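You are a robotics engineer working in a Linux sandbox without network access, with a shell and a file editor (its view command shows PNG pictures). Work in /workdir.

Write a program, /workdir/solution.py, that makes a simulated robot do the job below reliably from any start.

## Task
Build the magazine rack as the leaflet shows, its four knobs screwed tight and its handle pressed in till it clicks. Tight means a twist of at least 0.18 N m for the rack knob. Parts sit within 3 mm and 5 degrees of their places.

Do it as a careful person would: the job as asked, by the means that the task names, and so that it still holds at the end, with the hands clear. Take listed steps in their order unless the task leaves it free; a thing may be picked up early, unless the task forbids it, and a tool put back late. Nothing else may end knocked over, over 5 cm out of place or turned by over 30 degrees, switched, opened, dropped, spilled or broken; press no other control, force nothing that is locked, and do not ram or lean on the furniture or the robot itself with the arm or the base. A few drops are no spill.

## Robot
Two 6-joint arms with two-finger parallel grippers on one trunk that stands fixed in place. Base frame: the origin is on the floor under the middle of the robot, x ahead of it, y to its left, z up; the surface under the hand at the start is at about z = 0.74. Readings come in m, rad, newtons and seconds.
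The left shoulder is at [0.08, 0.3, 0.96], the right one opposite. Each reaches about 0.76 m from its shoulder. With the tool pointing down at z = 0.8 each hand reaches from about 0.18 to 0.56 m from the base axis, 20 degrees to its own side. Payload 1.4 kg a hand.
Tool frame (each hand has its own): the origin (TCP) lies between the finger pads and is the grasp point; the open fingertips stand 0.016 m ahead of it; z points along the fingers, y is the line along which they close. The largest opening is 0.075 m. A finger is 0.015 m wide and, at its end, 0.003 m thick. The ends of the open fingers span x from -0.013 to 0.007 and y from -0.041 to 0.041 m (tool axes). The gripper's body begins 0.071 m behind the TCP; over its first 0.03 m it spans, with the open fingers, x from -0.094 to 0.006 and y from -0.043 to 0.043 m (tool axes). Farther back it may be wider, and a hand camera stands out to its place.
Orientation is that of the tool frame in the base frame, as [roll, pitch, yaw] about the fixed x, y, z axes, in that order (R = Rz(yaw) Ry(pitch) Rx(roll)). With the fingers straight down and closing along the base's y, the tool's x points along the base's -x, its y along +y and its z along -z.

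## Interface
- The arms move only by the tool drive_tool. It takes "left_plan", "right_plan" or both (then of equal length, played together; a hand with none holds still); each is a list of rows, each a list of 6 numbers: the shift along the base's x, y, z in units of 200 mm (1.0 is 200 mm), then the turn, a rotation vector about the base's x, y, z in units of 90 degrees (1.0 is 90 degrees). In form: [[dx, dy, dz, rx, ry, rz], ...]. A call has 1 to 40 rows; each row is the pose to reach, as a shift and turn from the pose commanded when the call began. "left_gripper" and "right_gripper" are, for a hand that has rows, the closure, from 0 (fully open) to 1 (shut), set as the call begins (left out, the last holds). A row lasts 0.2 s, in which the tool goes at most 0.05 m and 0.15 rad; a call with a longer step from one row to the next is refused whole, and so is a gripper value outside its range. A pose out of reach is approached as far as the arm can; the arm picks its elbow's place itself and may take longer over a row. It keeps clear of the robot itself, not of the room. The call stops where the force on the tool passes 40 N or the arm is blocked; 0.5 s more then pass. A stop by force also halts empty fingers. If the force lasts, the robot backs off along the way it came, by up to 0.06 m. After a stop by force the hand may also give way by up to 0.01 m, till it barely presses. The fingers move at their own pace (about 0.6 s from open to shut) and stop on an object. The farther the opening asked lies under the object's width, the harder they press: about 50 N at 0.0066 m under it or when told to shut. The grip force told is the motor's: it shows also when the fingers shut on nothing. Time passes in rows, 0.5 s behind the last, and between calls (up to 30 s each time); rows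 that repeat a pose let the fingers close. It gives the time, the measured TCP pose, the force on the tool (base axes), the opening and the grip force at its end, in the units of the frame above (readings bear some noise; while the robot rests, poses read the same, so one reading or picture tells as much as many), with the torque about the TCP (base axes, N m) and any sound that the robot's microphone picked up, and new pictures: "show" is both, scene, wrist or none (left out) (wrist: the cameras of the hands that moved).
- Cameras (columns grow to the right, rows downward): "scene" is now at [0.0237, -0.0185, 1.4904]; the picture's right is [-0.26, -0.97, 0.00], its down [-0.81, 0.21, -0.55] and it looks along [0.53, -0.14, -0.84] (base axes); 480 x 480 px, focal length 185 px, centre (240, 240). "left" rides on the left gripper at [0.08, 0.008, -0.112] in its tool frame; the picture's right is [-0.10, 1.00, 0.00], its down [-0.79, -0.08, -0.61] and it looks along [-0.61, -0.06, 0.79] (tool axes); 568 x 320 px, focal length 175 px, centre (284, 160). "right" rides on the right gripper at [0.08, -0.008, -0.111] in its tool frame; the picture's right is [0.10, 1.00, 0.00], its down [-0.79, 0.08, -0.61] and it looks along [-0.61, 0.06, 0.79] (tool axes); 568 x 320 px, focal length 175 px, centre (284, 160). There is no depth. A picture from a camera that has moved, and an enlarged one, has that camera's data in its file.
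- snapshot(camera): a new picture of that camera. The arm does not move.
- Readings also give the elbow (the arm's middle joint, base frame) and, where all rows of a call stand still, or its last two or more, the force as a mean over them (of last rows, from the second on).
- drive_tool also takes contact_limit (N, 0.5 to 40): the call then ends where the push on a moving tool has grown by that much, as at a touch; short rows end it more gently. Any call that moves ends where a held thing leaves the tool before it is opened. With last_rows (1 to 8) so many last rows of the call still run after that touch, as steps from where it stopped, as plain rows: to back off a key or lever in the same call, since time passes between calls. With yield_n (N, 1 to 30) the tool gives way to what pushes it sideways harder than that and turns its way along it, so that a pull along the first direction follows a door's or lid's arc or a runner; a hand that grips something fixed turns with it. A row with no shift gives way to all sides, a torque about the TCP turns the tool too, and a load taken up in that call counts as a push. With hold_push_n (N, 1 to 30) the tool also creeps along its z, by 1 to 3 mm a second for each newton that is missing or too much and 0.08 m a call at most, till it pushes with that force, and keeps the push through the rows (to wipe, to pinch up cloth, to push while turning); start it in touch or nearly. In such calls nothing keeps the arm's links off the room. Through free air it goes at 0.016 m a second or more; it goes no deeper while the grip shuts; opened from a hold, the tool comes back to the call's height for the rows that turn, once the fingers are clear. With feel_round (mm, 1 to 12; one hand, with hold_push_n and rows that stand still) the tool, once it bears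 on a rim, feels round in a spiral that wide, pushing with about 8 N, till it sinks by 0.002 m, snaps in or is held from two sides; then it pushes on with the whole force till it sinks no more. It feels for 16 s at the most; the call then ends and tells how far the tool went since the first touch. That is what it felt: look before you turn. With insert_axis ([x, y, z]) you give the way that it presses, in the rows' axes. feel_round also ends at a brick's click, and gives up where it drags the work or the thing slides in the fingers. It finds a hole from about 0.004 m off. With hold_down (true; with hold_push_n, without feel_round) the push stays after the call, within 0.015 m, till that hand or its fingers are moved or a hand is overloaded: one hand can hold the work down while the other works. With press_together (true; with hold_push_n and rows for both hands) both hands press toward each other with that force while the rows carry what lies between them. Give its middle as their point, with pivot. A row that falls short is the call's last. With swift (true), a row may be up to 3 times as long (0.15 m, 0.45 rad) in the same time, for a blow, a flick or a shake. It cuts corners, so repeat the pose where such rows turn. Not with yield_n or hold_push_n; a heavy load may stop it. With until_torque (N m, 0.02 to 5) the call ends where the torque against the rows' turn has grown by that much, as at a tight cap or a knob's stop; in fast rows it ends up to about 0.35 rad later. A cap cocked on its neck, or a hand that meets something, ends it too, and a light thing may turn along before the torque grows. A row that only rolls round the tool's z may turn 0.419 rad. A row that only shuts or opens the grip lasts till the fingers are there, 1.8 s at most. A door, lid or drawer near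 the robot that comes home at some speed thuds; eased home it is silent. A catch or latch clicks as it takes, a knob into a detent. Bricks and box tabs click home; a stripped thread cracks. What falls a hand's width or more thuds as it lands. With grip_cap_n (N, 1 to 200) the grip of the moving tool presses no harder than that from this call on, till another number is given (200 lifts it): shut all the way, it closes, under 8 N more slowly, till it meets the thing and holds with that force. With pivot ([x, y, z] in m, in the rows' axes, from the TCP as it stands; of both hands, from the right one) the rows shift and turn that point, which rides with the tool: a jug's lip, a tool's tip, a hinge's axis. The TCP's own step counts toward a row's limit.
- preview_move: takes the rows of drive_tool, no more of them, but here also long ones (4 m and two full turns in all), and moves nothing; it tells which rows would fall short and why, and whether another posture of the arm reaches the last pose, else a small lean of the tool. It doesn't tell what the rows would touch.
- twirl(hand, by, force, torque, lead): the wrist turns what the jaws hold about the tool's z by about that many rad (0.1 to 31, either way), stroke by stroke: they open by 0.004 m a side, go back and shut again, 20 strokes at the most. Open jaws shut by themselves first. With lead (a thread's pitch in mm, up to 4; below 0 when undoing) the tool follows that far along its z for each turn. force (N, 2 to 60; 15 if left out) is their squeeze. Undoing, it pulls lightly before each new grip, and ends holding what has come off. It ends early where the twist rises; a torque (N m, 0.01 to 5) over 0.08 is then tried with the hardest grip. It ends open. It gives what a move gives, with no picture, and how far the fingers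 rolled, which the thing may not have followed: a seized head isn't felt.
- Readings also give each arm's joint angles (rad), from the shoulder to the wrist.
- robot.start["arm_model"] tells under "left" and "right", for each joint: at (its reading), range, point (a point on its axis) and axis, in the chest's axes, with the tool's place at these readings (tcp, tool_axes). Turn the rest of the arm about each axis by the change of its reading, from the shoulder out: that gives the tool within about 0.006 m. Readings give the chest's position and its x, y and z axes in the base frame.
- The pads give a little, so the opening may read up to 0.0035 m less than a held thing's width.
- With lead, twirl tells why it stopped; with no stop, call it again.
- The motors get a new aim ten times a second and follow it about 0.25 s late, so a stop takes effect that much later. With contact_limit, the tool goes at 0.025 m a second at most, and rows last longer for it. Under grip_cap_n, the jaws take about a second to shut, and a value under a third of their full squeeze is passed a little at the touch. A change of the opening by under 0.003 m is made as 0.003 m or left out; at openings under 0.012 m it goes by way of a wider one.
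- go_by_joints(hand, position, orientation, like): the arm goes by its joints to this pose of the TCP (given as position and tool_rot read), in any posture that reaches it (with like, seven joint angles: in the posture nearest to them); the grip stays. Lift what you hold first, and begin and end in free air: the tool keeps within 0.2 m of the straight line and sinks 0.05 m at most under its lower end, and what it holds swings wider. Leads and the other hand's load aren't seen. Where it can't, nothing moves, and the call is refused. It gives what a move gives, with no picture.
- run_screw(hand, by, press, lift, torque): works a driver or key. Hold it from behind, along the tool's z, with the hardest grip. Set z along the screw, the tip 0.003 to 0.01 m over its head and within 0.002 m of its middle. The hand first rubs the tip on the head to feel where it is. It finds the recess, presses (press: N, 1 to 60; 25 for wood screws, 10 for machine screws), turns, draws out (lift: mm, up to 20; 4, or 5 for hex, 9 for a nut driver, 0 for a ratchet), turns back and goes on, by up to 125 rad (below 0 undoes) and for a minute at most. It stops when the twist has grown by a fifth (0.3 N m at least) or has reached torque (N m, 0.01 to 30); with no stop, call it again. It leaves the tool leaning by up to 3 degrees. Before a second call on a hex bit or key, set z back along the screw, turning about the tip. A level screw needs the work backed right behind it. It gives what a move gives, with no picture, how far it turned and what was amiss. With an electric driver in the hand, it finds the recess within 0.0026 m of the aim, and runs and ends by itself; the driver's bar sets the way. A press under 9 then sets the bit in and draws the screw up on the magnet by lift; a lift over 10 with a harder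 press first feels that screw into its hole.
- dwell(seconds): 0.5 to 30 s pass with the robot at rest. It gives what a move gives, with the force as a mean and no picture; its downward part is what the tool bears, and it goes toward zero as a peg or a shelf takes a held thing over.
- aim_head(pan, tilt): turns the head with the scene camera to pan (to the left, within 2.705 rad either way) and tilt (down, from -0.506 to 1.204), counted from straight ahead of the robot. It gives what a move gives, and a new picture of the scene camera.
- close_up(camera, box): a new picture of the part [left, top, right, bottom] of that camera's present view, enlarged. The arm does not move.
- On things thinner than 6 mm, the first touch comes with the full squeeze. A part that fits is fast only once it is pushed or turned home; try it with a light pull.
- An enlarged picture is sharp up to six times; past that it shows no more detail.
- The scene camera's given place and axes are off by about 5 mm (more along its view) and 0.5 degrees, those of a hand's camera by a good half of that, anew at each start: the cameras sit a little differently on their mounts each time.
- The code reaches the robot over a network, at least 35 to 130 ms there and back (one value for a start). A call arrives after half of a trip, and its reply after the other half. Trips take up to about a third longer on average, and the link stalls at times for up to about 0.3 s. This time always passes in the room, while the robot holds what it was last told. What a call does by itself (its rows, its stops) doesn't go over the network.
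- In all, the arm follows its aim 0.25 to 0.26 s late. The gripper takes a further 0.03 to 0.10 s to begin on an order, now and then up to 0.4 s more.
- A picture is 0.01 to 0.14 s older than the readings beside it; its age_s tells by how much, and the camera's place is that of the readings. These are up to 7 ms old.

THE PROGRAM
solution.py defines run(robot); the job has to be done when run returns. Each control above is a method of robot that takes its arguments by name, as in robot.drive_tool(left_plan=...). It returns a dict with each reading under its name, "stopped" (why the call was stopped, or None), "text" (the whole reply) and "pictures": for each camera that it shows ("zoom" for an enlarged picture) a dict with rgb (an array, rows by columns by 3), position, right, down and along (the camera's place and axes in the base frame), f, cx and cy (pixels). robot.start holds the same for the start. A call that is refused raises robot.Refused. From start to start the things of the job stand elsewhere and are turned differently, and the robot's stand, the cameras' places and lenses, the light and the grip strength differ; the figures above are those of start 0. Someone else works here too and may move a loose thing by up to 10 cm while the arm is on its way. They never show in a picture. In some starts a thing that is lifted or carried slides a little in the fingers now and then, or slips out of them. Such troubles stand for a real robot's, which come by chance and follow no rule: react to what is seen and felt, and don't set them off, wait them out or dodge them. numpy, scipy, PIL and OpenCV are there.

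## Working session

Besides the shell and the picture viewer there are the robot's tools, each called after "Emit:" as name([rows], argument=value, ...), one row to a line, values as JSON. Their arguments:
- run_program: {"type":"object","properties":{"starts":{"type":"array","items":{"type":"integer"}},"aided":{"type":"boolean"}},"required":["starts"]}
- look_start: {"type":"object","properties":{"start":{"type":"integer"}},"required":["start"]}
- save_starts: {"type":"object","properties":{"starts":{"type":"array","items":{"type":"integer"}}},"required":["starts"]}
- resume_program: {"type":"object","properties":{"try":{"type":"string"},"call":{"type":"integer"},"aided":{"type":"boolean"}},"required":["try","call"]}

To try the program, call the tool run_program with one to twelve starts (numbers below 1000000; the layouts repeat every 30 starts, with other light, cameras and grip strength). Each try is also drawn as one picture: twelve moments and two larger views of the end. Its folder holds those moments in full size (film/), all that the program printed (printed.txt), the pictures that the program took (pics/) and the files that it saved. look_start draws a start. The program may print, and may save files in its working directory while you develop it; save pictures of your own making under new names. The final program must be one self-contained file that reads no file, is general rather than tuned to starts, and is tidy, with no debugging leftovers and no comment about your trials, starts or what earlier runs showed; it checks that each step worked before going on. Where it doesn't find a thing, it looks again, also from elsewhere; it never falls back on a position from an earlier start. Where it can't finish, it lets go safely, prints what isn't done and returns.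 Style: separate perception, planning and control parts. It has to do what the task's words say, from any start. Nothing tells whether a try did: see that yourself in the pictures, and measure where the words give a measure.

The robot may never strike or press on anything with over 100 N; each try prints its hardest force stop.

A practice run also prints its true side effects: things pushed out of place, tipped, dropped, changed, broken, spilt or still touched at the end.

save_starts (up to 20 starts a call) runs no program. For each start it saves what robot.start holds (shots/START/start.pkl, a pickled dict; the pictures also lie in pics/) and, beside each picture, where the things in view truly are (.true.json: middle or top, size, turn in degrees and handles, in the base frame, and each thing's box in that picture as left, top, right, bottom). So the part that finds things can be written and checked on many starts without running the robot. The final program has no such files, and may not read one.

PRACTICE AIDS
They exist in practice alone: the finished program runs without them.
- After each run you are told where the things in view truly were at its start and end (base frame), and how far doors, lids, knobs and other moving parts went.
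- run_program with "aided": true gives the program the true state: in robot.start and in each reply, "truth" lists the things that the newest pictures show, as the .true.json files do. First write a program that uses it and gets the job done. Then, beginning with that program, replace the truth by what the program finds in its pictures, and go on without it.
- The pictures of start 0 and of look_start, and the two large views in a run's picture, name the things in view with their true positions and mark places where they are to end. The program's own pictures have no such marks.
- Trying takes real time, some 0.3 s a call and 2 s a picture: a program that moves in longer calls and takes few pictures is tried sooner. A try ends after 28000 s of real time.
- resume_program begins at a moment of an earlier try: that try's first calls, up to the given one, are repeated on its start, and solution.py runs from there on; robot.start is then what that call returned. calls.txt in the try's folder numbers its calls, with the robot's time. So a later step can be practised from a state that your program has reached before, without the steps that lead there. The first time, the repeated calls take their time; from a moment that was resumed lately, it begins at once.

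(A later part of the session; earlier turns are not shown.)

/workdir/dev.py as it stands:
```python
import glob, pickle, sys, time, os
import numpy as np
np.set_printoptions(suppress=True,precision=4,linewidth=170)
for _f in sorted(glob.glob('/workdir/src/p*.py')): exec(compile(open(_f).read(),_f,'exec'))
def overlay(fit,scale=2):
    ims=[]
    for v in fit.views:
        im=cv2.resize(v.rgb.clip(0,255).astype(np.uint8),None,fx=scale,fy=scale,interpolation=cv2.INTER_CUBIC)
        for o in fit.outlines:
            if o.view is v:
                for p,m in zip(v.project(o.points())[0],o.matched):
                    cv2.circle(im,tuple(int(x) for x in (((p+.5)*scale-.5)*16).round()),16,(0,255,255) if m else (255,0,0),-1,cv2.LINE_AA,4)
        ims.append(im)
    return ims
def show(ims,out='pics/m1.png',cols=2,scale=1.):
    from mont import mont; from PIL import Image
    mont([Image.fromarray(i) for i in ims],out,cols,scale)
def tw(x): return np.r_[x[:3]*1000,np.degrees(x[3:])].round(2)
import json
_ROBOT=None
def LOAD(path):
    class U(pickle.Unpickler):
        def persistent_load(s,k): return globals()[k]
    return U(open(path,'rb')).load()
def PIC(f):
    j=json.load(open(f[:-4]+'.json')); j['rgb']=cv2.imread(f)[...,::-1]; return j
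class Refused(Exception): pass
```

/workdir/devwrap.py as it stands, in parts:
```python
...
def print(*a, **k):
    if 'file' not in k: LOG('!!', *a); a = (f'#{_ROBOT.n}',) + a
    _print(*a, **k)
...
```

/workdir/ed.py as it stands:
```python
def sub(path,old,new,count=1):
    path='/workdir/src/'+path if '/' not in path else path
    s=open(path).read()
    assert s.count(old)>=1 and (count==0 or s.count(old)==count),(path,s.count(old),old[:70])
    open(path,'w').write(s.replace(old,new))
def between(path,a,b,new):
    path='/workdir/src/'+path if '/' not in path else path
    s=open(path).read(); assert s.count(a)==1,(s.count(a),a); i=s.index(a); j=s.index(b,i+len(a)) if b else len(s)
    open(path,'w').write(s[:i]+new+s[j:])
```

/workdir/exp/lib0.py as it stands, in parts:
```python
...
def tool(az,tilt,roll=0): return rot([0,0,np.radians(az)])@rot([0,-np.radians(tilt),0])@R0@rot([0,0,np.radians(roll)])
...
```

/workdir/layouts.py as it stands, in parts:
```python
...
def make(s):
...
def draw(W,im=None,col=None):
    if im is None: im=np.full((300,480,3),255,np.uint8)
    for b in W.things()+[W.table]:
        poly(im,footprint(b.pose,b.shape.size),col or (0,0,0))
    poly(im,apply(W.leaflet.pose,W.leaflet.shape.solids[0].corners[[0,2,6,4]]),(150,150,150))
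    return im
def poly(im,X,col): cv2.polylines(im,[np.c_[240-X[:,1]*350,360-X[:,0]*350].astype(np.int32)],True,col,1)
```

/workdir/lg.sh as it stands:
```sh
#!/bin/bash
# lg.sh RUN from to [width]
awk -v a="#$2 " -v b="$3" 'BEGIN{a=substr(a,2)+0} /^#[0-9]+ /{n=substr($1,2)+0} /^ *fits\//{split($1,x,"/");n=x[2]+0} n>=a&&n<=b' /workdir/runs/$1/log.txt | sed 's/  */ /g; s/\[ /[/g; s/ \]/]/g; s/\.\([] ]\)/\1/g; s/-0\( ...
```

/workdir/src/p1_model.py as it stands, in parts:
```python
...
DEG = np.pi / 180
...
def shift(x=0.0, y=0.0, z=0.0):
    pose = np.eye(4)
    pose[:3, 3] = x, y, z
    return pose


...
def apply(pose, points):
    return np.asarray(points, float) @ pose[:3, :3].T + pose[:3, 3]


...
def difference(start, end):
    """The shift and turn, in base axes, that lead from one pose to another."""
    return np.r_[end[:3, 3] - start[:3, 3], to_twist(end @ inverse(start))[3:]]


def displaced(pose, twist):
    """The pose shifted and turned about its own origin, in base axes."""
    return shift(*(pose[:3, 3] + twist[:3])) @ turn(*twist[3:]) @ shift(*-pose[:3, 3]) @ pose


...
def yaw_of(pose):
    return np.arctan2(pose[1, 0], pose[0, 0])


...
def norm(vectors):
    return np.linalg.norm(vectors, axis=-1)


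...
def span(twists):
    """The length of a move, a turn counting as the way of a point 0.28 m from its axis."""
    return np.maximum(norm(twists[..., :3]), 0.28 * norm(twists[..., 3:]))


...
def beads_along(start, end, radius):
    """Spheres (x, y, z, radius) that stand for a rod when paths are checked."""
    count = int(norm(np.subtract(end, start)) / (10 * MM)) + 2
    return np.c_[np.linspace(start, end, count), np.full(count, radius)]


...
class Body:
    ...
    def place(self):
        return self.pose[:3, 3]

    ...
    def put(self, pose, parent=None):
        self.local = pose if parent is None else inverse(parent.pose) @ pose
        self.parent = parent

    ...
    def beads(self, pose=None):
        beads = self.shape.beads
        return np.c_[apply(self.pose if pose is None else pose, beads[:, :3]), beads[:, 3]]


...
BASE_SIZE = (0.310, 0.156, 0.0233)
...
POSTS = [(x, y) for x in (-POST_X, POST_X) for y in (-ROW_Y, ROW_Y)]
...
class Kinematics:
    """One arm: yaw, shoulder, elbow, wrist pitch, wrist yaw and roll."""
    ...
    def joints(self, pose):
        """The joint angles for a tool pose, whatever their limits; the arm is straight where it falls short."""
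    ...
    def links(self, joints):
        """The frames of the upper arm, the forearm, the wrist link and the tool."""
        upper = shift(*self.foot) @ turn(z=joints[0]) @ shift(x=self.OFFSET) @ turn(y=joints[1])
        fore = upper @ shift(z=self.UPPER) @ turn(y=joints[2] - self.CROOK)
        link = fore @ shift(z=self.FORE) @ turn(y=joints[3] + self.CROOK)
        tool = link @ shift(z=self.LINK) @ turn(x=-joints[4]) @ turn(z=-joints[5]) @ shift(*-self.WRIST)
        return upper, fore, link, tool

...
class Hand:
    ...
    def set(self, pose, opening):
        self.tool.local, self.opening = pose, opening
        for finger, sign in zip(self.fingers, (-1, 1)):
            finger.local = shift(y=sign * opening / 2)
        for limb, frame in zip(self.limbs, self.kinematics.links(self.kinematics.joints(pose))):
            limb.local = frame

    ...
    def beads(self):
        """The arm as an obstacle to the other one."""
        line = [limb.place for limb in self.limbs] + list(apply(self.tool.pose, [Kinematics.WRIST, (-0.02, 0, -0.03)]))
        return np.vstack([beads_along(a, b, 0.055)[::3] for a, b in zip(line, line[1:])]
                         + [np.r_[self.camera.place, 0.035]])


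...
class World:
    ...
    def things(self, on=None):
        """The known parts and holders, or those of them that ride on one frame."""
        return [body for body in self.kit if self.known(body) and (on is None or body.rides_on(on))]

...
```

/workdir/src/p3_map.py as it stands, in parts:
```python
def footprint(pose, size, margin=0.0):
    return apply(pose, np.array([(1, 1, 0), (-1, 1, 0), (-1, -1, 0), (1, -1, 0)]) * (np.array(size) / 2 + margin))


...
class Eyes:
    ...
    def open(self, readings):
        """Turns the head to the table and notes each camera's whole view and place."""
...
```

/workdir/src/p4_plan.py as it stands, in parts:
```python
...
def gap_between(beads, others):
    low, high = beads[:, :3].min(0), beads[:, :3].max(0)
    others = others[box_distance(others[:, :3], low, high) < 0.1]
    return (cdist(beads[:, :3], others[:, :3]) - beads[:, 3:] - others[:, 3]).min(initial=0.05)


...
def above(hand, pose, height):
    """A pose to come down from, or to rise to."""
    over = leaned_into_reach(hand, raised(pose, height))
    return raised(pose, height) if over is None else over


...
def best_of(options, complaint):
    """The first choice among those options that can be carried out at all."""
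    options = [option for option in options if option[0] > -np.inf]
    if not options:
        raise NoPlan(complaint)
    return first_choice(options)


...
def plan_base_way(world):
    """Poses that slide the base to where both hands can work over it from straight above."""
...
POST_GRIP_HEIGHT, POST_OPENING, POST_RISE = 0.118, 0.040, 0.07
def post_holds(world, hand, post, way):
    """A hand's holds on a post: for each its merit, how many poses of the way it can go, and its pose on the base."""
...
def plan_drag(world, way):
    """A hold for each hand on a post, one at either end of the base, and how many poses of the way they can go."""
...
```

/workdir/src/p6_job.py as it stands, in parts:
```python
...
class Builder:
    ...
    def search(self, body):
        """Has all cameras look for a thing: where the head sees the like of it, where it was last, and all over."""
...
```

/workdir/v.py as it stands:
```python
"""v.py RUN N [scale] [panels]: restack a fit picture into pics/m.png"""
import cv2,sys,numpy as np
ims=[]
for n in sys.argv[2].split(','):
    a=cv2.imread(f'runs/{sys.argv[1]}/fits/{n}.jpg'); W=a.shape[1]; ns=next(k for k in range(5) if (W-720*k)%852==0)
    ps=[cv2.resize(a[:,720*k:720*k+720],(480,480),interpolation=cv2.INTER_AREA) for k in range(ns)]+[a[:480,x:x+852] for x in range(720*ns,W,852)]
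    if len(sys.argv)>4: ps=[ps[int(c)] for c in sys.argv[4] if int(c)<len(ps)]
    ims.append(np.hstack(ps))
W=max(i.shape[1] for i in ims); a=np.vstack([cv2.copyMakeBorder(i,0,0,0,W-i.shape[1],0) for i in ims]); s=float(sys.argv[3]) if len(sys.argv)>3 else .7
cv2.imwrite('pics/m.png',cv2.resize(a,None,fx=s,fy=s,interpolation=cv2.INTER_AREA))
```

```bash
cd /workdir && ./lg.sh 037_start20 74 97 190; grep "grip_cap_n': 30" runs/037_start20/log.txt | cut -c1-200; echo; grep -h "grip_cap_n': 30" runs/03[3]*/log.txt runs/029*/log.txt runs/024*/log.txt| awk '{printf "%s ", $(NF-1)}'; echo; ./lg.sh 037_start22 83 92 190; grep 'truth knob' runs/037_start22/log.txt | cut -c1-120
```

```text
#74 130s L 24r [460.3 -451.1 -107.1 7.1 -32.3 -89.5] p[666 60.1 937.1] F[4.3 -1.4 1.4] T[0.01, 0.05, 0.02] w40.1 g0 
#75 130s L 1r [0 0 0 0 0 0] p[666 60.2 936.7] F[2.1 -1 1] T[0.02, 0.07, 0.05] w40.1 g0 
 fits/77 0.3s [(429, 448), (264, 289)] left hand[4.2 7.3 -2.2 -0.3 0.3 0.4](0, 0) base[0 0 0 0 0 0](473, 500)~0.93
#78 132s L 2r [-0.2 -9.8 0.1 -0.6 0 0] p[667.9 50.8 937] F[2.3 -1.7 0.8] T[0.01, 0.03, -0.01] w40.1 g0 
#79 134s L 7r [0.2 -0.7 -65.8 1.9 4.8 0.1] p[667.8 49 869.1] F[6.4 -2.2 1.3] T[0.05, 0.05, 0.0] w40.1 g0 
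 fits/81 0.3s [(407, 419), (291, 317)] left hand[1.7 2.9 -0.2 -0.1 0.1 0](0, 0) base[0 0 0 0 0 0](494, 509)~0.95
#82 135s L 2r [-0.9 -2.3 -3.5 -0.2 0 -0.2] p[666 47 864.3] F[-7.6 3.8 -0.8] T[0.0, -0.05, -0.01] w40.1 g0 
#83 136s L 2r [0.3 0 1 -0.2 -0.1 0] p[667 47.3 866.4] F[7 -2.8 0.5] T[0.05, -0.04, 0.01] w40.1 g0 
#84 143s R 23r [194.3 567.4 -110.5 0.9 5.1 88.5] p[421.4 29.9 938.4] F[-7.7 -7.7 -3.3] T[-0.02, -0.02, 0.02] w41.8 g0 right hand out of reach, approached as far as the arm can: row 20 (row 2
 fits/86 0.4s [(257, 267), (419, 442)] right hand[2.5 0.3 1.6 0.2 0.5 -0.2](0, 0) base[0 0 0 0 0 0](410, 427)~0.94
#87 144s R 5r [-21.6 38.7 -9.1 0.8 0 4.1] p[421.8 30.2 938.7] F[-5.2 -5.1 -2.3] T[0.01, -0.04, 0.0] w41.8 g0 right hand out of reach, approached as far as the arm can: row 1 (row 1: the arm 
#88 145s R 5r [-22 38.4 -9.4 0.7 0 4.1] p[421.8 30.3 938.7] F[-4.5 -4.7 -2.4] T[-0.02, -0.01, -0.01] w41.8 g0 right hand out of reach, approached as far as the arm can: row 1 (row 1: the arm
#89 146s R 9r [-21.3 39.1 -74.3 0.7 0 4.1] p[421.8 30.3 938.7] F[-4.2 -4 -1.2] T[0.06, -0.05, 0.0] w41.8 g0 right hand out of reach, approached as far as the arm can: row 1 (row 1: the arm w
 fits/91 0.3s [(261, 268), (426, 447)] right hand[0.1 0.3 0.3 0 0 0](0, 0) base[0 0 0 0 0 0](415, 431)~0.94
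#92 147s R 9r [-21.4 38.8 -79.4 0.7 0.1 4.2] p[421.8 30.3 938.7] F[-3.9 -3.9 -1.1] T[0.01, -0.04, -0.01] w41.8 g0 right hand out of reach, approached as far as the arm can: row 1 (row 1: the
#93 148s R 9r [-21.4 38.8 -79.4 0.7 0.1 4.2] p[421.8 30.3 938.7] F[-4.2 -4 -1] T[0.04, -0.03, 0.03] w41.8 g0 right hand out of reach, approached as far as the arm can: row 1 (row 1: the arm 
#94 150s {grip_cap_n: 30, left_gripper: 1.0} L 3r [0 0 0 0 0 0] p[667.1 47.1 865.9] F[9.2 -3.4 1.4] T[0.03, -0.04, 0.02] w15.6 g26 
#95 153s {grip_cap_n: 30, right_gripper: 1.0} R 3r [0 0 0 0 0 0] p[421.2 30.2 937] F[0.4 -0.3 -0.3] T[0.01, -0.05, 0.02] w0.0 g0 
!! Trouble while trying to place the base: the fingers missed a post.
#96 154s {left_gripper: 0.61} L 1r [0 0 0 0 0 0] p[667.6 46 868.4] F[-5.6 2.6 -1.1] T[0.02, -0.01, -0.03] w29.6 g0 
#97 154s L 5r [-0.3 -0.3 51.8 -2 -4.7 -0.1] p[667.6 46 868.5] F[-5.9 1.7 -1.4] T[-0.02, 0.0, 0.02] w29.6 g0 left hand out of reach, approached as far as the arm can: row 1 (row 1: the arm wo
#94 150s  {'grip_cap_n': 30, 'left_gripper': 1.0} L 3r [0. 0. 0. 0. 0. 0.] p[667.1  47.1 865.9] F[ 9.2 -3.4  1.4] T[0.03, -0.04, 0.02] w15.6 g26  
#95 153s  {'grip_cap_n': 30, 'right_gripper': 1.0} R 3r [0. 0. 0. 0. 0. 0.] p[421.2  30.2 937. ] F[ 0.4 -0.3 -0.3] T[0.01, -0.05, 0.02] w0.0 g0  
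#126 204s  {'grip_cap_n': 30, 'left_gripper': 1.0} L 3r [0. 0. 0. 0. 0. 0.] p[667.8  48.9 865.1] F[ 7.7 -3.1  2.6] T[0.04, -0.07, 0.06] w15.6 g27  
#127 206s  {'grip_cap_n': 30, 'right_gripper': 1.0} R 3r [0. 0. 0. 0. 0. 0.] p[417.3  42.6 938.5] F[-3.9 -1.9 -1.3] T[0.01, 0.0, -0.02] w0.0 g26  
#160 262s  {'grip_cap_n': 30, 'left_gripper': 1.0} L 3r [0. 0. 0. 0. 0. 0.] p[664.3  51.4 859.9] F[-8.3  3.3  0. ] T[-0.02, -0.15, 0.03] w15.6 g26  
#161 265s  {'grip_cap_n': 30, 'right_gripper': 1.0} R 3r [0. 0. 0. 0. 0. 0.] p[416.6  42.4 938.9] F[-0.1 -0.5 -0.2] T[-0.02, 0.01, 0.0] w0.0 g30  

w15.6 w15.5 w15.7 w15.7 w15.7 w15.7 w15.6 w15.5 w15.4 w15.4 w15.7 w15.7 w15.9 w15.6 w15.6 w15.6 w15.8 w15.8 w15.8 w15.5 w15.7 w15.7 w15.6 w15.6 w15.6 w15.6 w15.8 w15.7 w15.7 w15.7 w15.6 w15.6 w15.7 w15.7 w15.8 w15.8 w15.7 w15.7 w15.7 w15.6 w15.5 w15.5 w15.6 w15.6 w15.6 w15.6 w15.7 w15.7 w15.7 w15.7 w15.7 w15.7 w15.8 w15.8 w15.6 w15.6 w15.5 w15.5 w15.7 w15.7 w15.6 w15.6 w15.7 w15.7 w15.8 w15.8 w15.8 w15.5 w15.7 w15.6 w15.8 w15.8 
#83 139s {right_gripper: 1.0} R 3r [0 0 0 0 0 0] p[315.2 77 762.7] F[3.5 6.3 2.2] T[-0.09, -0.05, 0.02] w25.6 g58 
#84 140s R 4r [-0.2 -0.6 39.7 0 0.1 -0.1] p[315.3 76.9 798.8] F[5.2 7.6 -2.3] T[-0.03, -0.05, 0.0] w25.6 g58 
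#85 152s R 24r [133.9 -227.3 259.1 16.7 -20.8 -36.4] p[328.3 96.7 928.2] F[4.1 4.8 1.6] T[-0.06, -0.04, -0.02] w0.0 g44 STOP row 6 (right hand): the held thing left the tool; the commanded p
!! Trouble while trying to place the base: the knob slipped out of the fingers.
#86 158s R 23r [-118.4 -585 108.4 0.9 -5.6 -114.7] p[210.4 -489 1037.6] F[0.5 -0.6 0.9] T[-0.03, 0.01, 0.0] w0.0 g45 
 fits/88 0.6s [(366, 379), (414, 439)] base[0.1 0 0 0 0 0](255, 262)~0.93 handle stand[0 0 0 0 0 -0.1](185, 208)~0.88 spindle tray[0.4 -0.1 0 0 0 -0.2](181, 188)~0.85 rail[0.2 0 0 0 0 0](47,
#91 164s L 22r [353.7 -324.2 -50.2 38.2 -1.6 -139.9] p[551 199.4 994] F[-5.8 0.8 -1.4] T[0.03, 0.04, 0.02] w42.5 g0 
 fits/92 0.1s [(200, 220)] left hand[-0.6 -1.7 -0.6 0.7 0.3 -0.3](0, 0)
   truth knob at [404.  59. 751.] err [-1.5 -8.1 -0.5] yaw -84.5/117.0 tilt 0.0/0
```

```bash
cd /workdir && ls runs/037_start20/fits | sort -n | tr '\n' ' '
```

```text
7.jpg 7b.jpg 8.jpg 8b.jpg 9.jpg 9b.jpg 10.jpg 10b.jpg 11.jpg 11b.jpg 12.jpg 12b.jpg 13.jpg 13b.jpg 14.jpg 14b.jpg 15.jpg 15b.jpg 20.jpg 22.jpg 23.jpg 27.jpg 28.jpg 33.jpg 37.jpg 42.jpg 44.jpg 49.jpg 53.jpg 57.jpg 64.jpg 66.jpg 71.jpg 77.jpg 81.jpg 86.jpg 91.jpg 103.jpg 109.jpg 113.jpg 118.jpg 123.jpg 137.jpg 143.jpg 147.jpg 152.jpg 157.jpg 
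```

```bash
cd /workdir && grep -E '^#(84|87|97|98|99|100) ' runs/037_start20/log.txt | cut -c100-700; echo; grep -c 'out of reach' runs/03[3]*/log.txt runs/029*/log.txt runs/024*/log.txt runs/032*/log.txt | grep -v ':0'; ./py v.py 037_start20 91 0.9
```

```text
 T[-0.02, -0.02, 0.02] w41.8 g0  right hand out of reach, approached as far as the arm can: row 20 (row 20: the arm would meet the other arm; short by 0.011 m and 0.017 rad)
, -0.04, 0.0] w41.8 g0  right hand out of reach, approached as far as the arm can: row 1 (row 1: the arm would meet the other arm; short by 0.011 m and 0.017 rad)
, 0.02] w29.6 g0  left hand out of reach, approached as far as the arm can: row 1 (row 1: the arm would meet the other arm; short by 0.011 m and 0.017 rad)
.02] w0.0 g0  
 T[0.07, 0.02, 0.02] w29.6 g0  left hand out of reach, approached as far as the arm can: row 4 (row 4: the arm would meet the other arm; short by 0.032 m and 0.052 rad)
4, 0.03, 0.02] w29.6 g0  left hand out of reach, approached as far as the arm can: row 1 (row 1: the arm would meet the other arm; short by 0.034 m and 0.105 rad)

runs/033_start134/log.txt:1
runs/029_start121/log.txt:2
runs/029_start94/log.txt:1
runs/024_start35/log.txt:2
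runs/024_start66/log.txt:1
runs/032_start134/log.txt:2
```

View /workdir/pics/m.png

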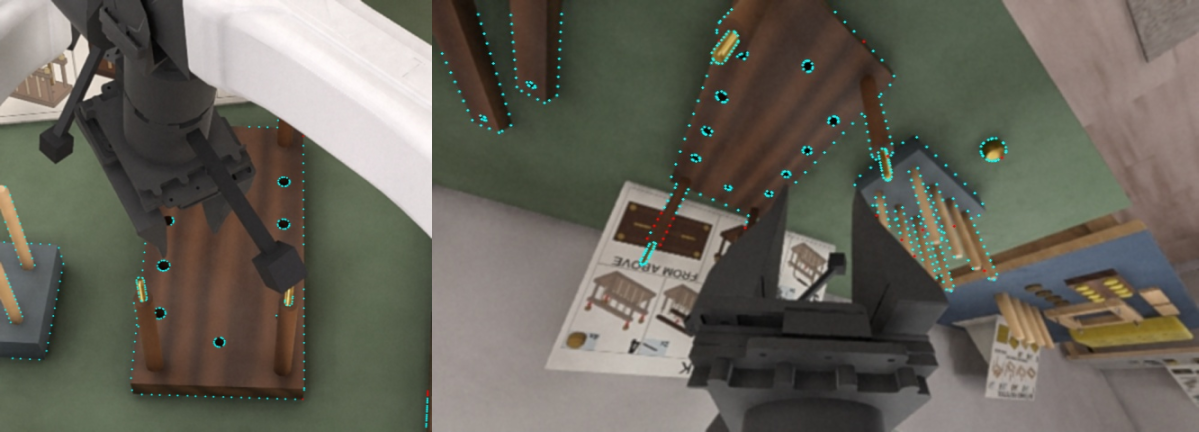

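```bash
cd /workdir; grep -h 'out of reach' runs/033*/log.txt runs/029*/log.txt runs/024*/log.txt runs/032*/log.txt | sed 's/ F\[.*approached as far as the arm can//' | cut -c1-260; cat > exp/falls.py <<'EOF'
import glob,re,numpy as np
seen=set()
for f in sorted(glob.glob('runs/0[123]*/log.txt')):
    L=open(f).read().split('\n')
    for i,l in enumerate(L):
        if 'slipped out' in l:
            m=re.search(r' p\[([^\]]*)\]',L[i-1])
            if not m: continue
            p=np.array(m[1].split(),float); nm=re.search(r'the (\w+) slipped',l)[1]
            t=next((x for x in L[i:] if f'truth {nm} at' in x),None)
            if t:
                q=np.array(re.search(r'at \[([^\]]*)\]',t)[1].split(),float)
                print(f[5:-8],L[i-1].split()[0],nm,l.split('trying to ')[1][:9],p.round(),'h',round(p[2]-760),'->',q,'d',round(np.linalg.norm((q-p)[:2])),t.split('/')[-1])
            else: print(f[5:-8],nm,p.round(),'lost')
EOF
./py exp/falls.py
```

```text
#318 392s   L 17r [187.1 324.3   2.6  -5.6   3.  -36. ] p[499.9 246.1 977.7]: row 12 (row 12: joint 4 at its end (1 is at the shoulder); short by 0.023 m and 0.035 rad)
#629 791s  {'right_gripper': 0.44} R 1r [0. 0. 0. 0. 0. 0.] p[ 438.8 -137.4  918.7]: row 1 (row 1: the arm can't take that pose from this posture; short by 0.0 m and 0.052 rad)
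#733 954s  {'right_gripper': 0.44} R 1r [0. 0. 0. 0. 0. 0.] p[ 320.  -141.6  918. ]: row 1 (row 1: the arm can't take that pose from this posture; short by 0.0 m and 0.052 rad)
#599 786s  {'right_gripper': 0.44} R 1r [0. 0. 0. 0. 0. 0.] p[483.  -77.4 919.4]: row 1 (row 1: the arm can't take that pose from this posture; short by 0.0 m and 0.052 rad)
#569 694s  {'swift': True, 'right_gripper': 0.49} R 12r [ -1.2  -0.1   1.6  -5.2   1.4 175.9] p[ 398.2 -136.1  919. ]: row 1 (row 1: the arm can't take that pose from this posture; short by 0.0 m and 0.052 rad)
#583 731s  {'swift': True, 'right_gripper': 0.49} R 12r [ -0.9   0.1   1.9  -5.8   1.8 175.9] p[ 397.8 -134.4  918.8]: row 1 (row 1: the arm can't take that pose from this posture; short by 0.0 m and 0.052 rad)
#562 660s  {'swift': True, 'right_gripper': 0.49} R 12r [  2.4  -1.6   1.    0.7   2.9 176. ] p[410.3 -95.3 918.8]: row 1 (row 1: the arm can't take that pose from this posture; short by 0.0 m and 0.07 rad)
#303 372s   L 17r [186.7 321.6   2.4  -5.9   3.1 -36.5] p[505.8 279.5 977.3]: row 13 (row 13: joint 4 at its end (1 is at the shoulder); short by 0.024 m and 0.035 rad)
#629 885s   R 15r [-11.7  58.4  -1.8  -0.1   0.3   0. ] p[468.5   2.8 764.8]: row 10 (row 10: joint 4 at its end (1 is at the shoulder); short by 0.005 m and 0.0 rad)
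017_start6 knob [283. 182. 807.] lost
019_start11 #42 knob place the [378. 207. 786.] h 26 -> [ 432. -147.  922.] d 358 0
019_start12 #61 knob place the [392.  45. 806.] h 46 -> [ 426. -165.  921.] d 213 1
019_start12 #670 knob screw a k [353. 224. 909.] h 149 -> [425. 107. 920.] d 138 1
019_start4 #398 rail set a rai [ 582. -150.  865.] h 105 -> [ 574. -195.  750.] d 45 0
021_start16 #415 knob screw a k [ 321. -383.  932.] h 172 -> [ 435. -167.  924.] d 244 1
021_start6 #480 knob screw a k [ 319. -297.  798.] h 38 -> [381. -95. 921.] d 212 0
021_start6 #795 knob screw a k [286. 344. 902.] h 142 -> [276. 179. 923.] d 165 1Traceback (most recent call last):
  File "/workdir/exp/falls.py", line 13, in <module>
    print(f[5:-8],L[i-1].split()[0],nm,l.split('trying to ')[1][:9],p.round(),'h',round(p[2]-760),'->',q,'d',round(np.linalg.norm((q-p)[:2])),t.split('/')[-1])
                                       ~~~~~~~~~~~~~~~~~~~~~^^^
IndexError: list index out of range
```

```bash
cd /workdir && cat exp/dry.py; cat layouts.py | head -30; ls shots | tr '\n' ' '; nproc
```

```text
"""Kinematic dry run of the whole job with perfect sensing: finds planning dead ends."""
import sys; sys.path.insert(0,"exp"); from syn import *
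import dev, types
dev.LOG=dev.CHECK=dev.STEP=lambda *a:None; dev.TW=lambda x:0
class R: Refused=dev.Refused
class DArms(Arms):
    def __init__(s,b): s.b,s.world,s.clicked,s.shutd,s.tight=b,b.world,True,{},.05
    def drive(s,paths,pace,rests=0,openings=None,**o):
        s.clicked=True
        for h,p in paths.items():
            if h.margin(p[-1])<-.02: s.b.note(f'<reach {h.margin(p[-1]):.2f}>')
            h.set(p[-1],(openings or {}).get(h,h.opening))
    def travel(s,h,goal,opening=None):
        r=plan_route(s.world,h,goal); b=s.b
        if h.load is not None and h.load.shape in (KNOB,RAIL) and b.drops and b.r.random()<.12:
            b.drops-=1; h.set(r[b.r.integers(len(r))],0); p=h.load; h.load=None; s.world.lose(p); b.scatter(p,.06,True)
            raise Trouble('slip')
        s.move(h,*r)
        if opening: s.open(h,opening)
    def open(s,h,o): h.set(h.tool.pose,o); s.shutd[h]=False
    def shut(s,h,force=200):
        p=min([p for p in s.world.things() if p.shape in HANDLING],key=lambda p:norm(p.beads()[:,:3]-h.tool.place).min()); s.shutd[h]=True
        h.set(h.tool.pose,POST_WIDTH if force==30 else HANDLING[p.shape].width-MM)
        if force!=30 and not grips(h,p): h.set(h.tool.pose,.019)
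    def squeezes(s,h): return s.shutd.get(h)
    def push_felt(s,h): return 30
class DEyes:
    scene=None
    def __init__(s,b): s.b=b
    def look(s,*a,**k): pass
    sight=verify=look
    def locate(s,b): return True
    def survey(s,u):
        for p in s.b.true:
            if p not in s.b.world.missing: s.b.world.lose(p)
    def spot(s,p,c): return [shift(*apply(s.b.true[p],UP*.01))]
    def examine(s,p,site): p.put(s.b.true.pop(p)); s.b.world.missing.remove(p); return True
    def watch(s,h,p):
        b=s.b
        if p.parent is None and p.shape in (KNOB,RAIL) and b.moves and b.r.random()<.15 and not toppled(p) and h.tool.place[2]>.785:
            b.moves-=1; b.scatter(p,.1,False); raise Trouble('moved')
class Dry(Builder):
    def __init__(s,seed):
        s.r=np.random.default_rng(seed); s.world=make(seed%20) if seed%3 else synth(seed); s.hands=list(s.world.hands.values())
        s.eyes,s.arms=DEyes(s),DArms(s); s.preparations=[("place the base",s.bring_base)]; s.setbacks=(Trouble,); s.fastened=[]; s.checked=False
        s.true={}; s.moves=3; s.drops=1; s.out=''
    def note(s,t): s.out+=' '+t
    def scatter(s,p,d,fall):
        W=s.world; others=[o for o in W.things() if o.parent is None and o is not p]
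        while True:
            a=s.r.random()*6.28; q=Body('q',p.shape,on_table(*(p.place[:2]+d*s.r.random()**.5*np.r_[np.cos(a),np.sin(a)]),yaw_of(p.pose)+s.r.normal()*(d*2)))
            if W.inset(edge(q)).min()>.01 and all(gap(q,o)>.008 for o in others) and gap_between(q.beads(),W.leaflet.beads())>.008 and q.place[0]<W.leaflet.place[0]: break
            d*=1.003
        pose=q.pose
        if fall and s.r.random()<.4:
            m=MARKS[p.shape]; pose=q.pose@m.poses()[s.r.integers(1,len(m.attitudes))]; pose=raised(pose,TABLE_Z-apply(pose,p.shape.corners)[:,2].min())
        s.true[p]=pose; s.note(f'{p.name}{(pose[:2,3]*1000).round().astype(int)}@{lean_of(pose)/DEG:.0f}')
    def lay_anew(s,p):
        super().lay_anew(p); P=p.pose; A=P[:3,:3].T
        ups=np.vstack([A,-A]) if p.shape is RAIL else np.array([A[2],-A[2],unit(UP-A[2]*A[2,2])])
        u=ups[ups[:,2].argmax()]; m=p.middle; P=shift(*m)@turn(*unit(np.cross(u,UP))*np.arccos(min(u[2],1)))@shift(*-m)@P
        s.true[p]=raised(P,TABLE_Z-apply(P,p.shape.corners)[:,2].min()); s.note(f'^{lean_of(P)/DEG:.0f}')
    def set_spindle(s):
        if FULL: return super().set_spindle()
        W=s.world; W.waiting(SPINDLE)[0].put(W.base.pose@W.free_seats(SPINDLE)[0],W.base)
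    def run_down(s,h,k,st): s.arms.move(h,k.pose@st[0])
    def tighten(s,h,k,st): s.arms.move(h,k.pose@st[s.r.integers(len(st))]); k.local[2,3]=RAIL_TOP
    def give_up(s):
        s.note('!!GAVE UP'); 
        ids={id(v):k for k,v in vars(dev).items() if isinstance(v,Shape)}
        class P(pickle.Pickler):
            def persistent_id(x,o): return ids.get(id(o))
        P(open(f'/tmp/dry_{seed}.pkl','wb')).dump(s.world)
if __name__=='__main__':
  for seed in (range(int(sys.argv[1]),int(sys.argv[2])) if sys.argv[1]!='=' else map(int,sys.argv[2:])):
    FULL=seed%6==0
    t=time.time(); b=Dry(seed); dev.print=lambda m:b.note('['+m.replace('Trouble while trying to ','').replace('screw a knob tight','kn').replace('place the base','base')[:-1]+']') if not m.endswith('moved.') else None
    try: b.build()
    except Exception as e: b.note("!!CRASH "+repr(e))
    print(seed,f'{time.time()-t:.0f}s',b.out,flush=True)
from dev import *
from lay import things
def make(s):
    W=World({h:Hand(h,[.06,y,.96]) for h,y in(('left',.3),('right',-.3))});T=things(s)
    for h in W.hands.values(): h.camera.local=shift(.08,0,-.11);h.set(rest_pose(h),.04)
    P=lambda t:on_table(*t['centre'][:2],t['yaw']*DEG);G=lambda n:[t for t in T if t['name']==n]
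    W.base.put(P(G('magazine rack base')[0]));W.stand.put(P(G('rack handle')[0]))
    for b,t in zip(W.rails+W.knobs,G('rack rail')+G('rack knob')): b.put(P(t))
    sp=G('spindle');R=turn(z=sp[0]['yaw']*DEG);X=apply(inverse(R),[t['centre'] for t in sp]);c=apply(R,(X.min(0)+X.max(0))/2);W.tray.put(on_table(*c[:2],sp[0]['yaw']*DEG))
    p=pickle.load(open(f'shots/{s}/start.pkl','rb'))['pictures']['scene'];top=TopView([View(p,Body('s',pose=camera_pose(p)))],0)
    W.table.local,W.table.shape=find_table(top);W.leaflet.local,W.leaflet.shape=find_leaflet(top,W.table);W.missing=[]
    return W
def draw(W,im=None,col=None):
    if im is None: im=np.full((300,480,3),255,np.uint8)
    for b in W.things()+[W.table]:
        poly(im,footprint(b.pose,b.shape.size),col or (0,0,0))
    poly(im,apply(W.leaflet.pose,W.leaflet.shape.solids[0].corners[[0,2,6,4]]),(150,150,150))
    return im
def poly(im,X,col): cv2.polylines(im,[np.c_[240-X[:,1]*350,360-X[:,0]*350].astype(np.int32)],True,col,1)
0 1 10 11 12 13 14 15 16 17 18 19 2 3 4 5 6 7 8 9 2
```

```bash
cd /workdir && cat > exp/falls.py <<'EOF'
import glob,re,numpy as np
for f in sorted(glob.glob('runs/0[23]*/log.txt')):
    L=open(f).read().split('\n')
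    for i,l in enumerate(L):
        if 'slipped out' in l and 'trying to' in l:
            m=re.search(r' p\[([^\]]*)\]',L[i-1])
            if not m: continue
            p=np.array(m[1].split(),float); nm=re.search(r'the (\w+) slipped',l)[1]
            t=next((x for x in L[i:] if f'truth {nm} at' in x),None)
            q=np.array(re.search(r'at \[([^\]]*)\]',t)[1].split(),float) if t else None
            if q is None or q[2]<800: print(f[5:-8],L[i-1].split()[0],nm,l.split('trying to ')[1][:9],p.round(),'h',round(p[2]-760),'->',*(('lost',) if q is None else (q,'d',round(np.linalg.norm((q-p)[:2])),t.split('/')[-1])))
EOF
./py exp/falls.py; cat lay.py | head -20; cat exp/syn.py
```

```text
024_start66 #587 knob screw a k [ 343. -478.  795.] h 35 -> [ 347. -474.  751.] d 5 0
029_start139 #435 rail set a rai [ 572. -262.  957.] h 197 -> [ 577. -310.  750.] d 48 180
029_start63 #50 knob place the [319. 180. 794.] h 34 -> [321. 182. 751.] d 3 0
030_start122 #40 knob place the [430. -97. 898.] h 138 -> [ 452. -138.  754.] d 46 90
030_start122 #128 knob place the [ 368. -511.  935.] h 175 -> [ 456. -568.  751.] d 105 0
030_start122 #177 knob place the [ 365. -508.  988.] h 228 -> [ 389. -536.  751.] d 37 0
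030_start122 #572 knob screw a k [ 388. -534.  797.] h 37 -> [ 386. -536.  751.] d 3 0
030_start127 #517 knob screw a k [ 366. -258.  888.] h 128 -> [ 408. -273.  751.] d 44 0
032_start122 #833 knob turn a kn [363. 198. 800.] h 40 -> [366. 218. 754.] d 20 116
032_start132 #102 knob place the [402. 433. 782.] h 22 -> [445. 446. 751.] d 45 180
033_start105 #90 knob place the [545. -62. 889.] h 129 -> [511. -72. 751.] d 35 0
033_start163 #41 knob place the [429.  65. 796.] h 36 -> [426.  70. 751.] d 6 0
033_start163 #113 knob place the [334. -98. 798.] h 38 -> [ 342. -109.  751.] d 14 0
037_start22 #85 knob place the [328.  97. 928.] h 168 -> [404.  59. 751.] d 85 0
import json, numpy as np, pickle
import cv2
def things(s):
    out=[]
    for c in ('scene','left','right'):
        for t in json.load(open(f'shots/{s}/pics/000_{c}.true.json'))['things']:
            if not any(o['name']==t['name'] and o['centre']==t['centre'] for o in out): out.append(t)
    return out
if __name__=='__main__':
  ims=[]
  for s in range(20):
    T=things(s)
    st=pickle.load(open(f'shots/{s}/start.pkl','rb'))
    print(s, st['chest position'], st['head pan, tilt'], st['left_position'], st['right_position'], st['pictures']['scene']['f'], st['pictures']['left']['f'])
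    for n in ('magazine rack base','rack rail','rack handle','rack knob'):
        print('   ',n,[(t['centre'],t['yaw']) if n!='rack knob' else t['centre'][:2] for t in T if t['name']==n], set(tuple(t['size']) for t in T if t['name']==n))
    sp=[t for t in T if t['name']=='spindle']
    print('    sp',len(sp),np.mean([t['centre'] for t in sp],0).round(3),sp[0]['yaw'],sp[0]['size'], [t['name'] for t in T if t['name'] not in('magazine rack base','rack rail','rack handle','rack knob','spindle')])
    im=np.full((260,480,3),255,np.uint8)
    def P(x,y): return (int(240-y*380),int(330-x*380))
from layouts import *
import copy
SEEN=[make(s) for s in range(20)]
def edge(b):
    f=footprint(b.pose,b.shape.size); return np.vstack([np.linspace(f[i],f[(i+1)%4],30) for i in range(4)]) if b.shape is not KNOB else apply(b.pose,[(.013*np.cos(a),.013*np.sin(a),0) for a in np.arange(12)*np.pi/6])
def gap(a,b): return min(distance_beside(edge(a),b.pose,b.shape.size).min() if b.shape is not KNOB else 1,distance_beside(edge(b),a.pose,a.shape.size).min() if a.shape is not KNOB else 1,cdist(edge(a),edge(b)).min())
def loose(W): return [W.base,W.tray,*W.rails,W.stand,*W.knobs]
POSES=[[b.pose.copy() for b in loose(W)] for W in SEEN]
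def synth(seed):
    r=np.random.default_rng(seed); W=make(int(r.integers(20))); L=loose(W)
    while True:
        for i,b in enumerate(L):
            for _ in range(60):
                p=POSES[r.integers(20)][i if i<5 else r.integers(5,9)]
                b.put(displaced(p,np.r_[r.normal(size=2)*(.012 if i<5 else .025),0,0,0,r.normal()*(2 if b.shape is RAIL else 5)*DEG]))
                if W.inset(edge(b)).min()>.01 and all(gap(b,o)>.019 for o in L[:i]) and gap_between(b.beads(),W.leaflet.beads())>.01: break
            else: break
        else: return W
if __name__=='__main__':
    print(sorted(round(min(gap(a,b) for a,b in itertools.combinations(loose(W),2))*1000) for W in SEEN),sorted(round(min(W.inset(edge(b)).min() for b in loose(W))*1000) for W in SEEN))
```

Emit:
save_starts(starts=[20,21,22,23,24,25,26,27,28,29])

```text
shots/20: start.pkl, pics/000_scene.true.json, pics/000_right.true.json, pics/000_left.true.json
shots/21: start.pkl, pics/000_scene.true.json, pics/000_right.true.json, pics/000_left.true.json
shots/22: start.pkl, pics/000_scene.true.json, pics/000_right.true.json, pics/000_left.true.json
shots/23: start.pkl, pics/000_scene.true.json, pics/000_right.true.json, pics/000_left.true.json
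shots/24: start.pkl, pics/000_scene.true.json, pics/000_right.true.json, pics/000_left.true.json
shots/25: start.pkl, pics/000_scene.true.json, pics/000_right.true.json, pics/000_left.true.json
shots/26: start.pkl, pics/000_scene.true.json, pics/000_right.true.json, pics/000_left.true.json
shots/27: start.pkl, pics/000_scene.true.json, pics/000_right.true.json, pics/000_left.true.json
shots/28: start.pkl, pics/000_scene.true.json, pics/000_right.true.json, pics/000_left.true.json
shots/29: start.pkl, pics/000_scene.true.json, pics/000_right.true.json, pics/000_left.true.json
```

```bash
cd /workdir && cat > /tmp/e.py <<'EOF'
exec(open('/workdir/ed.py').read())
between('p1_model.py','''    def beads(self):
        """The arm as an obstacle''','''

# The front edge''','''    def beads(self, pose=None):
        """The arm as an obstacle to the other one."""
        pose = self.tool.pose if pose is None else pose
        line = [frame[:3, 3] for frame in self.kinematics.links(self.kinematics.joints(pose))[:3]]
        line += list(apply(pose, [Kinematics.WRIST, (-0.02, 0, -0.03)]))
        return np.vstack([beads_along(a, b, 0.055)[::3] for a, b in zip(line, line[1:])]
                         + [np.r_[(pose @ self.camera.local)[:3, 3], 0.035]])
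''')
EOF
./py /tmp/e.py
cat > exp/gaps.py <<'EOF'
import sys; sys.path.insert(0,'.')
from layouts import *
for s in range(int(sys.argv[1]),30,2):
    try: W=make(s)
    except Exception as e: print(s,repr(e)); continue
    L,R=W.hands.values()
    T=things(s); n=[sum(t['name']==k for t in T) for k in ('rack rail','rack knob','spindle')]
    for k in W.knobs: W.missing.append(k)
    way=plan_base_way(W); t=time.time(); holds,count=plan_drag(W,way); t=time.time()-t
    def g(l,r): return round(1000*gap_between(L.beads(l),R.beads(r)))
    P=[W.base.pose]+way[:count]; l,r=P[0]@holds[L],P[0]@holds[R]
    print(s,n,round(yaw_of(W.base.pose)/DEG),count,len(way),'start',g(l,r),g(l,above(R,r,.07)),g(above(L,l,.07),r),'min',min(g(p@holds[L],p@holds[R]) for p in P),(l[:2,3]*1000).round(),(r[:2,3]*1000).round(),round(t,1),flush=True)
    if s==20: print('   stop at',g(l,shift(.021,-.039,.009)@above(R,r,.07)))
EOF
(./py exp/gaps.py 0 > /tmp/a & ./py exp/gaps.py 1 > /tmp/b; wait); sort -n /tmp/a /tmp/b
```

```text
   stop at 26
0 [2, 4, 8] -90 12 12 start 50 50 50 min 50 [397.  35.] [ 397. -235.] 1.5
1 [2, 4, 8] -90 11 11 start 50 50 50 min 50 [447. 135.] [ 447. -135.] 2.6
2 [2, 4, 8] -84 20 20 start 50 50 50 min 50 [497. 140.] [ 525. -128.] 1.7
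3 [2, 4, 8] 96 12 12 start 50 50 50 min 50 [437. 110.] [ 465. -158.] 1.4
4 [2, 4, 8] 17 22 22 start 50 50 50 min 50 [676. 187.] [452.  -3.] 1.5
5 [2, 4, 7] 79 18 18 start 50 50 50 min 50 [508. 144.] [ 456. -121.] 1.5
6 [2, 4, 8] -69 14 14 start 50 50 50 min 50 [380. 151.] [ 477. -101.] 2.1
7 [2, 4, 8] -103 17 17 start 50 50 50 min 50 [469.  46.] [ 408. -217.] 1.5
8 [2, 4, 8] -96 16 16 start 50 50 50 min 50 [547.  60.] [ 519. -208.] 1.0
9 [2, 4, 8] -89 16 16 start 50 50 50 min 50 [489. 178.] [493. -92.] 1.9
10 [2, 4, 8] -88 12 12 start 50 50 50 min 50 [403. 183.] [413. -87.] 1.6
11 [2, 4, 8] -92 19 19 start 50 50 50 min 50 [536. 104.] [ 526. -166.] 1.7
12 [2, 4, 8] -108 18 18 start 50 50 50 min 50 [558.  85.] [ 474. -171.] 1.0
13 [2, 4, 8] -85 15 15 start 50 50 50 min 50 [482. 122.] [ 506. -147.] 2.1
14 [2, 4, 8] -94 15 15 start 50 50 50 min 50 [477.  76.] [ 458. -194.] 1.4
15 [2, 4, 8] 172 24 24 start 50 50 50 min 50 [403. 145.] [655.  -7.] 2.7
16 [2, 4, 8] 173 26 26 start 50 50 50 min 50 [372.  81.] [626. -67.] 1.8
17 [2, 4, 8] -85 14 14 start 50 50 50 min 50 [465. 103.] [ 489. -166.] 1.3
18 [2, 4, 8] -93 14 14 start 50 50 50 min 50 [434.  74.] [ 420. -196.] 1.4
19 [2, 4, 7] -99 10 10 start 50 50 50 min 50 [449. 158.] [ 407. -108.] 1.3
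20 [2, 4, 8] 177 39 40 start 5 -2 15 min 5 [668.  56.] [398.  70.] 1.6
21 [2, 4, 8] -131 15 15 start 50 50 50 min 50 [542. 109.] [365. -95.] 1.5
22 [2, 4, 8] -105 14 14 start 50 50 50 min 50 [476. 156.] [ 406. -104.] 2.1
23 [2, 4, 8] -80 8 8 start 50 50 50 min 50 [344. 165.] [ 391. -101.] 1.5
24 [2, 4, 8] -69 13 13 start 50 50 50 min 50 [369.  63.] [ 466. -189.] 1.5
25 [2, 4, 8] -94 10 10 start 50 50 50 min 50 [446.  56.] [ 427. -214.] 1.5
26 [2, 4, 8] -167 24 25 start 43 36 50 min 43 [665.  82.] [402.  21.] 1.4
27 [2, 4, 8] -81 16 16 start 50 50 50 min 50 [477. 208.] [519. -58.] 1.1
28 [2, 4, 8] -79 14 14 start 50 50 50 min 50 [451.  39.] [ 503. -226.] 1.4
29 [2, 4, 8] -93 18 18 start 50 50 50 min 50 [450.  24.] [ 436. -246.] 1.6
```

```bash
cd /workdir && cat > /tmp/e.py <<'EOF'
exec(open('/workdir/ed.py').read())
between('p4_plan.py','def plan_drag(world, way):','# ---- Taking and placing the parts','''def arms_apart(holds, way):
    """Whether the arms keep their distance as they come down to their holds on the base, go the way and rise."""
    tracks = [[hand.beads(pose) for end in (way[0], way[-1]) for pose in (end @ hold, above(hand, end @ hold, POST_RISE))]
              for hand, hold in holds.items()]
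    ends = [[np.vstack(track[k:k + 2]) for track in tracks] for k in (0, 2)]
    between = ([hand.beads(pose @ hold) for hand, hold in holds.items()] for pose in way[3::3])
    return all(gap_between(*both) > 0.045 for both in itertools.chain(ends, between))


def plan_drag(world, way):
    """A hold for each hand on a post, one at either end of the base, and how many poses of the way they can go."""
    hands, plans = (world.hands["left"], world.hands["right"]), []
    options = {(hand, post): post_holds(world, hand, post, way) for hand in hands for post in POSTS}
    for left, right in itertools.product(POSTS, POSTS):
        first, last = (apply(pose, (*left, 0)) - apply(pose, (*right, 0)) for pose in (world.base.pose, way[-1]))
        if left[0] == right[0] or first[1] < -0.03 or last[1] < 0:
            continue
        pairs = (zip(*pair) for pair in itertools.product(options[hands[0], left], options[hands[1], right]))
        pairs = [(10 * min(counts) + sum(worths), dict(zip(hands, holds)), min(counts))
                 for worths, counts, holds in pairs if min(counts)]
        for worth, holds, count in sorted(pairs, key=lambda pair: -pair[0])[:100]:
            if arms_apart(holds, [world.base.pose] + way[:count]):
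                plans.append((worth, holds, count))
                break
    return best_of(plans, "the posts of the base are out of reach")


''')
EOF
./py /tmp/e.py
cat > exp/gaps2.py <<'EOF'
import sys; sys.path.insert(0,'.')
from layouts import *
ims=[]
for s in map(int,sys.argv[1:]):
  for k in range(4):
    W=make(s); r=np.random.default_rng(k)
    if k:
        d=displaced(shift(.5),np.r_[r.normal(size=2)*.005,0,0,0,r.normal()*.7*DEG])@shift(-.5)
        for b in W.things()+[W.table,W.leaflet]:
            if b.parent is None: b.put(d@b.pose)
    L,R=W.hands.values(); im=draw(W); out=[]
    for kn in W.knobs: W.missing.append(kn)
    for it in range(3):
        way=plan_base_way(W)
        if span(difference(W.base.pose,way[-1]))<.02: break
        t=time.time()
        try: holds,count=plan_drag(W,way)
        except NoPlan: out.append('NOPLAN'); break
        for p in way[:count:4]+[way[count-1]]: poly(im,footprint(p,BASE_SIZE),[(255,0,0),(0,160,0),(0,0,255)][it])
        out.append((count,len(way),*[((W.base.pose@h)[:2,3]*1000).round().astype(int).tolist() for h in holds.values()],round(time.time()-t,1)))
        W.base.put(way[count-1])
    print(s,k,out,(W.base.place[:2]*1000).round(),round(yaw_of(W.base.pose)/DEG),flush=True); ims.append(im)
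show(ims,f'pics/m{sys.argv[1]}.png',4,.7)
EOF
(./py exp/gaps2.py 20 4 > /tmp/a & ./py exp/gaps2.py 26 15 16 > /tmp/b; wait); cat /tmp/a /tmp/b
```

```text
20 0 [(39, 40, [668, 56], [392, -46], 2.0)] [383.  -2.] -94
20 1 [(25, 26, [400, 74], [664, -55], 2.7)] [376.  -1.] 93
20 2 [(39, 40, [669, 52], [393, -48], 2.0)] [383.  -2.] -94
20 3 [(25, 26, [408, 57], [672, -72], 1.7)] [382. -17.] 93
4 0 [(22, 22, [676, 187], [452, -3], 1.6)] [426.  56.] 86
4 1 [(26, 26, [677, 192], [454, 1], 1.3)] [420.  64.] 90
4 2 [(22, 22, [678, 183], [453, -5], 1.4)] [420.  56.] 90
4 3 [(24, 24, [685, 175], [462, -16], 1.3)] [426.  40.] 90
26 0 [(24, 25, [665, 82], [429, -92], 1.5)] [377. -17.] -92
26 1 [(24, 25, [667, 87], [431, -88], 1.5)] [383.  -9.] -92
26 2 [(24, 25, [667, 78], [429, -94], 1.8)] [377. -17.] -92
26 3 [(26, 29, [675, 70], [439, -105], 1.5), (4, 4, [365, 112], [343, -157], 1.3)] [378. -24.] -90
15 0 [(24, 24, [403, 145], [655, -7], 3.1)] [372.   0.] 90
15 1 [(24, 24, [405, 149], [656, -2], 1.5)] [372.   0.] 90
15 2 [(24, 24, [405, 143], [656, -11], 1.6)] [372.   0.] 90
15 3 [(24, 24, [413, 132], [665, -19], 1.3)] [384.   0.] 90
16 0 [(26, 26, [372, 81], [626, -67], 1.5)] [372. -32.] 90
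16 1 [(26, 26, [373, 85], [628, -62], 1.6)] [372. -32.] 90
16 2 [(26, 26, [373, 79], [627, -70], 1.7)] [372. -32.] 90
16 3 [(26, 26, [382, 68], [636, -79], 1.9)] [378. -48.] 90
```

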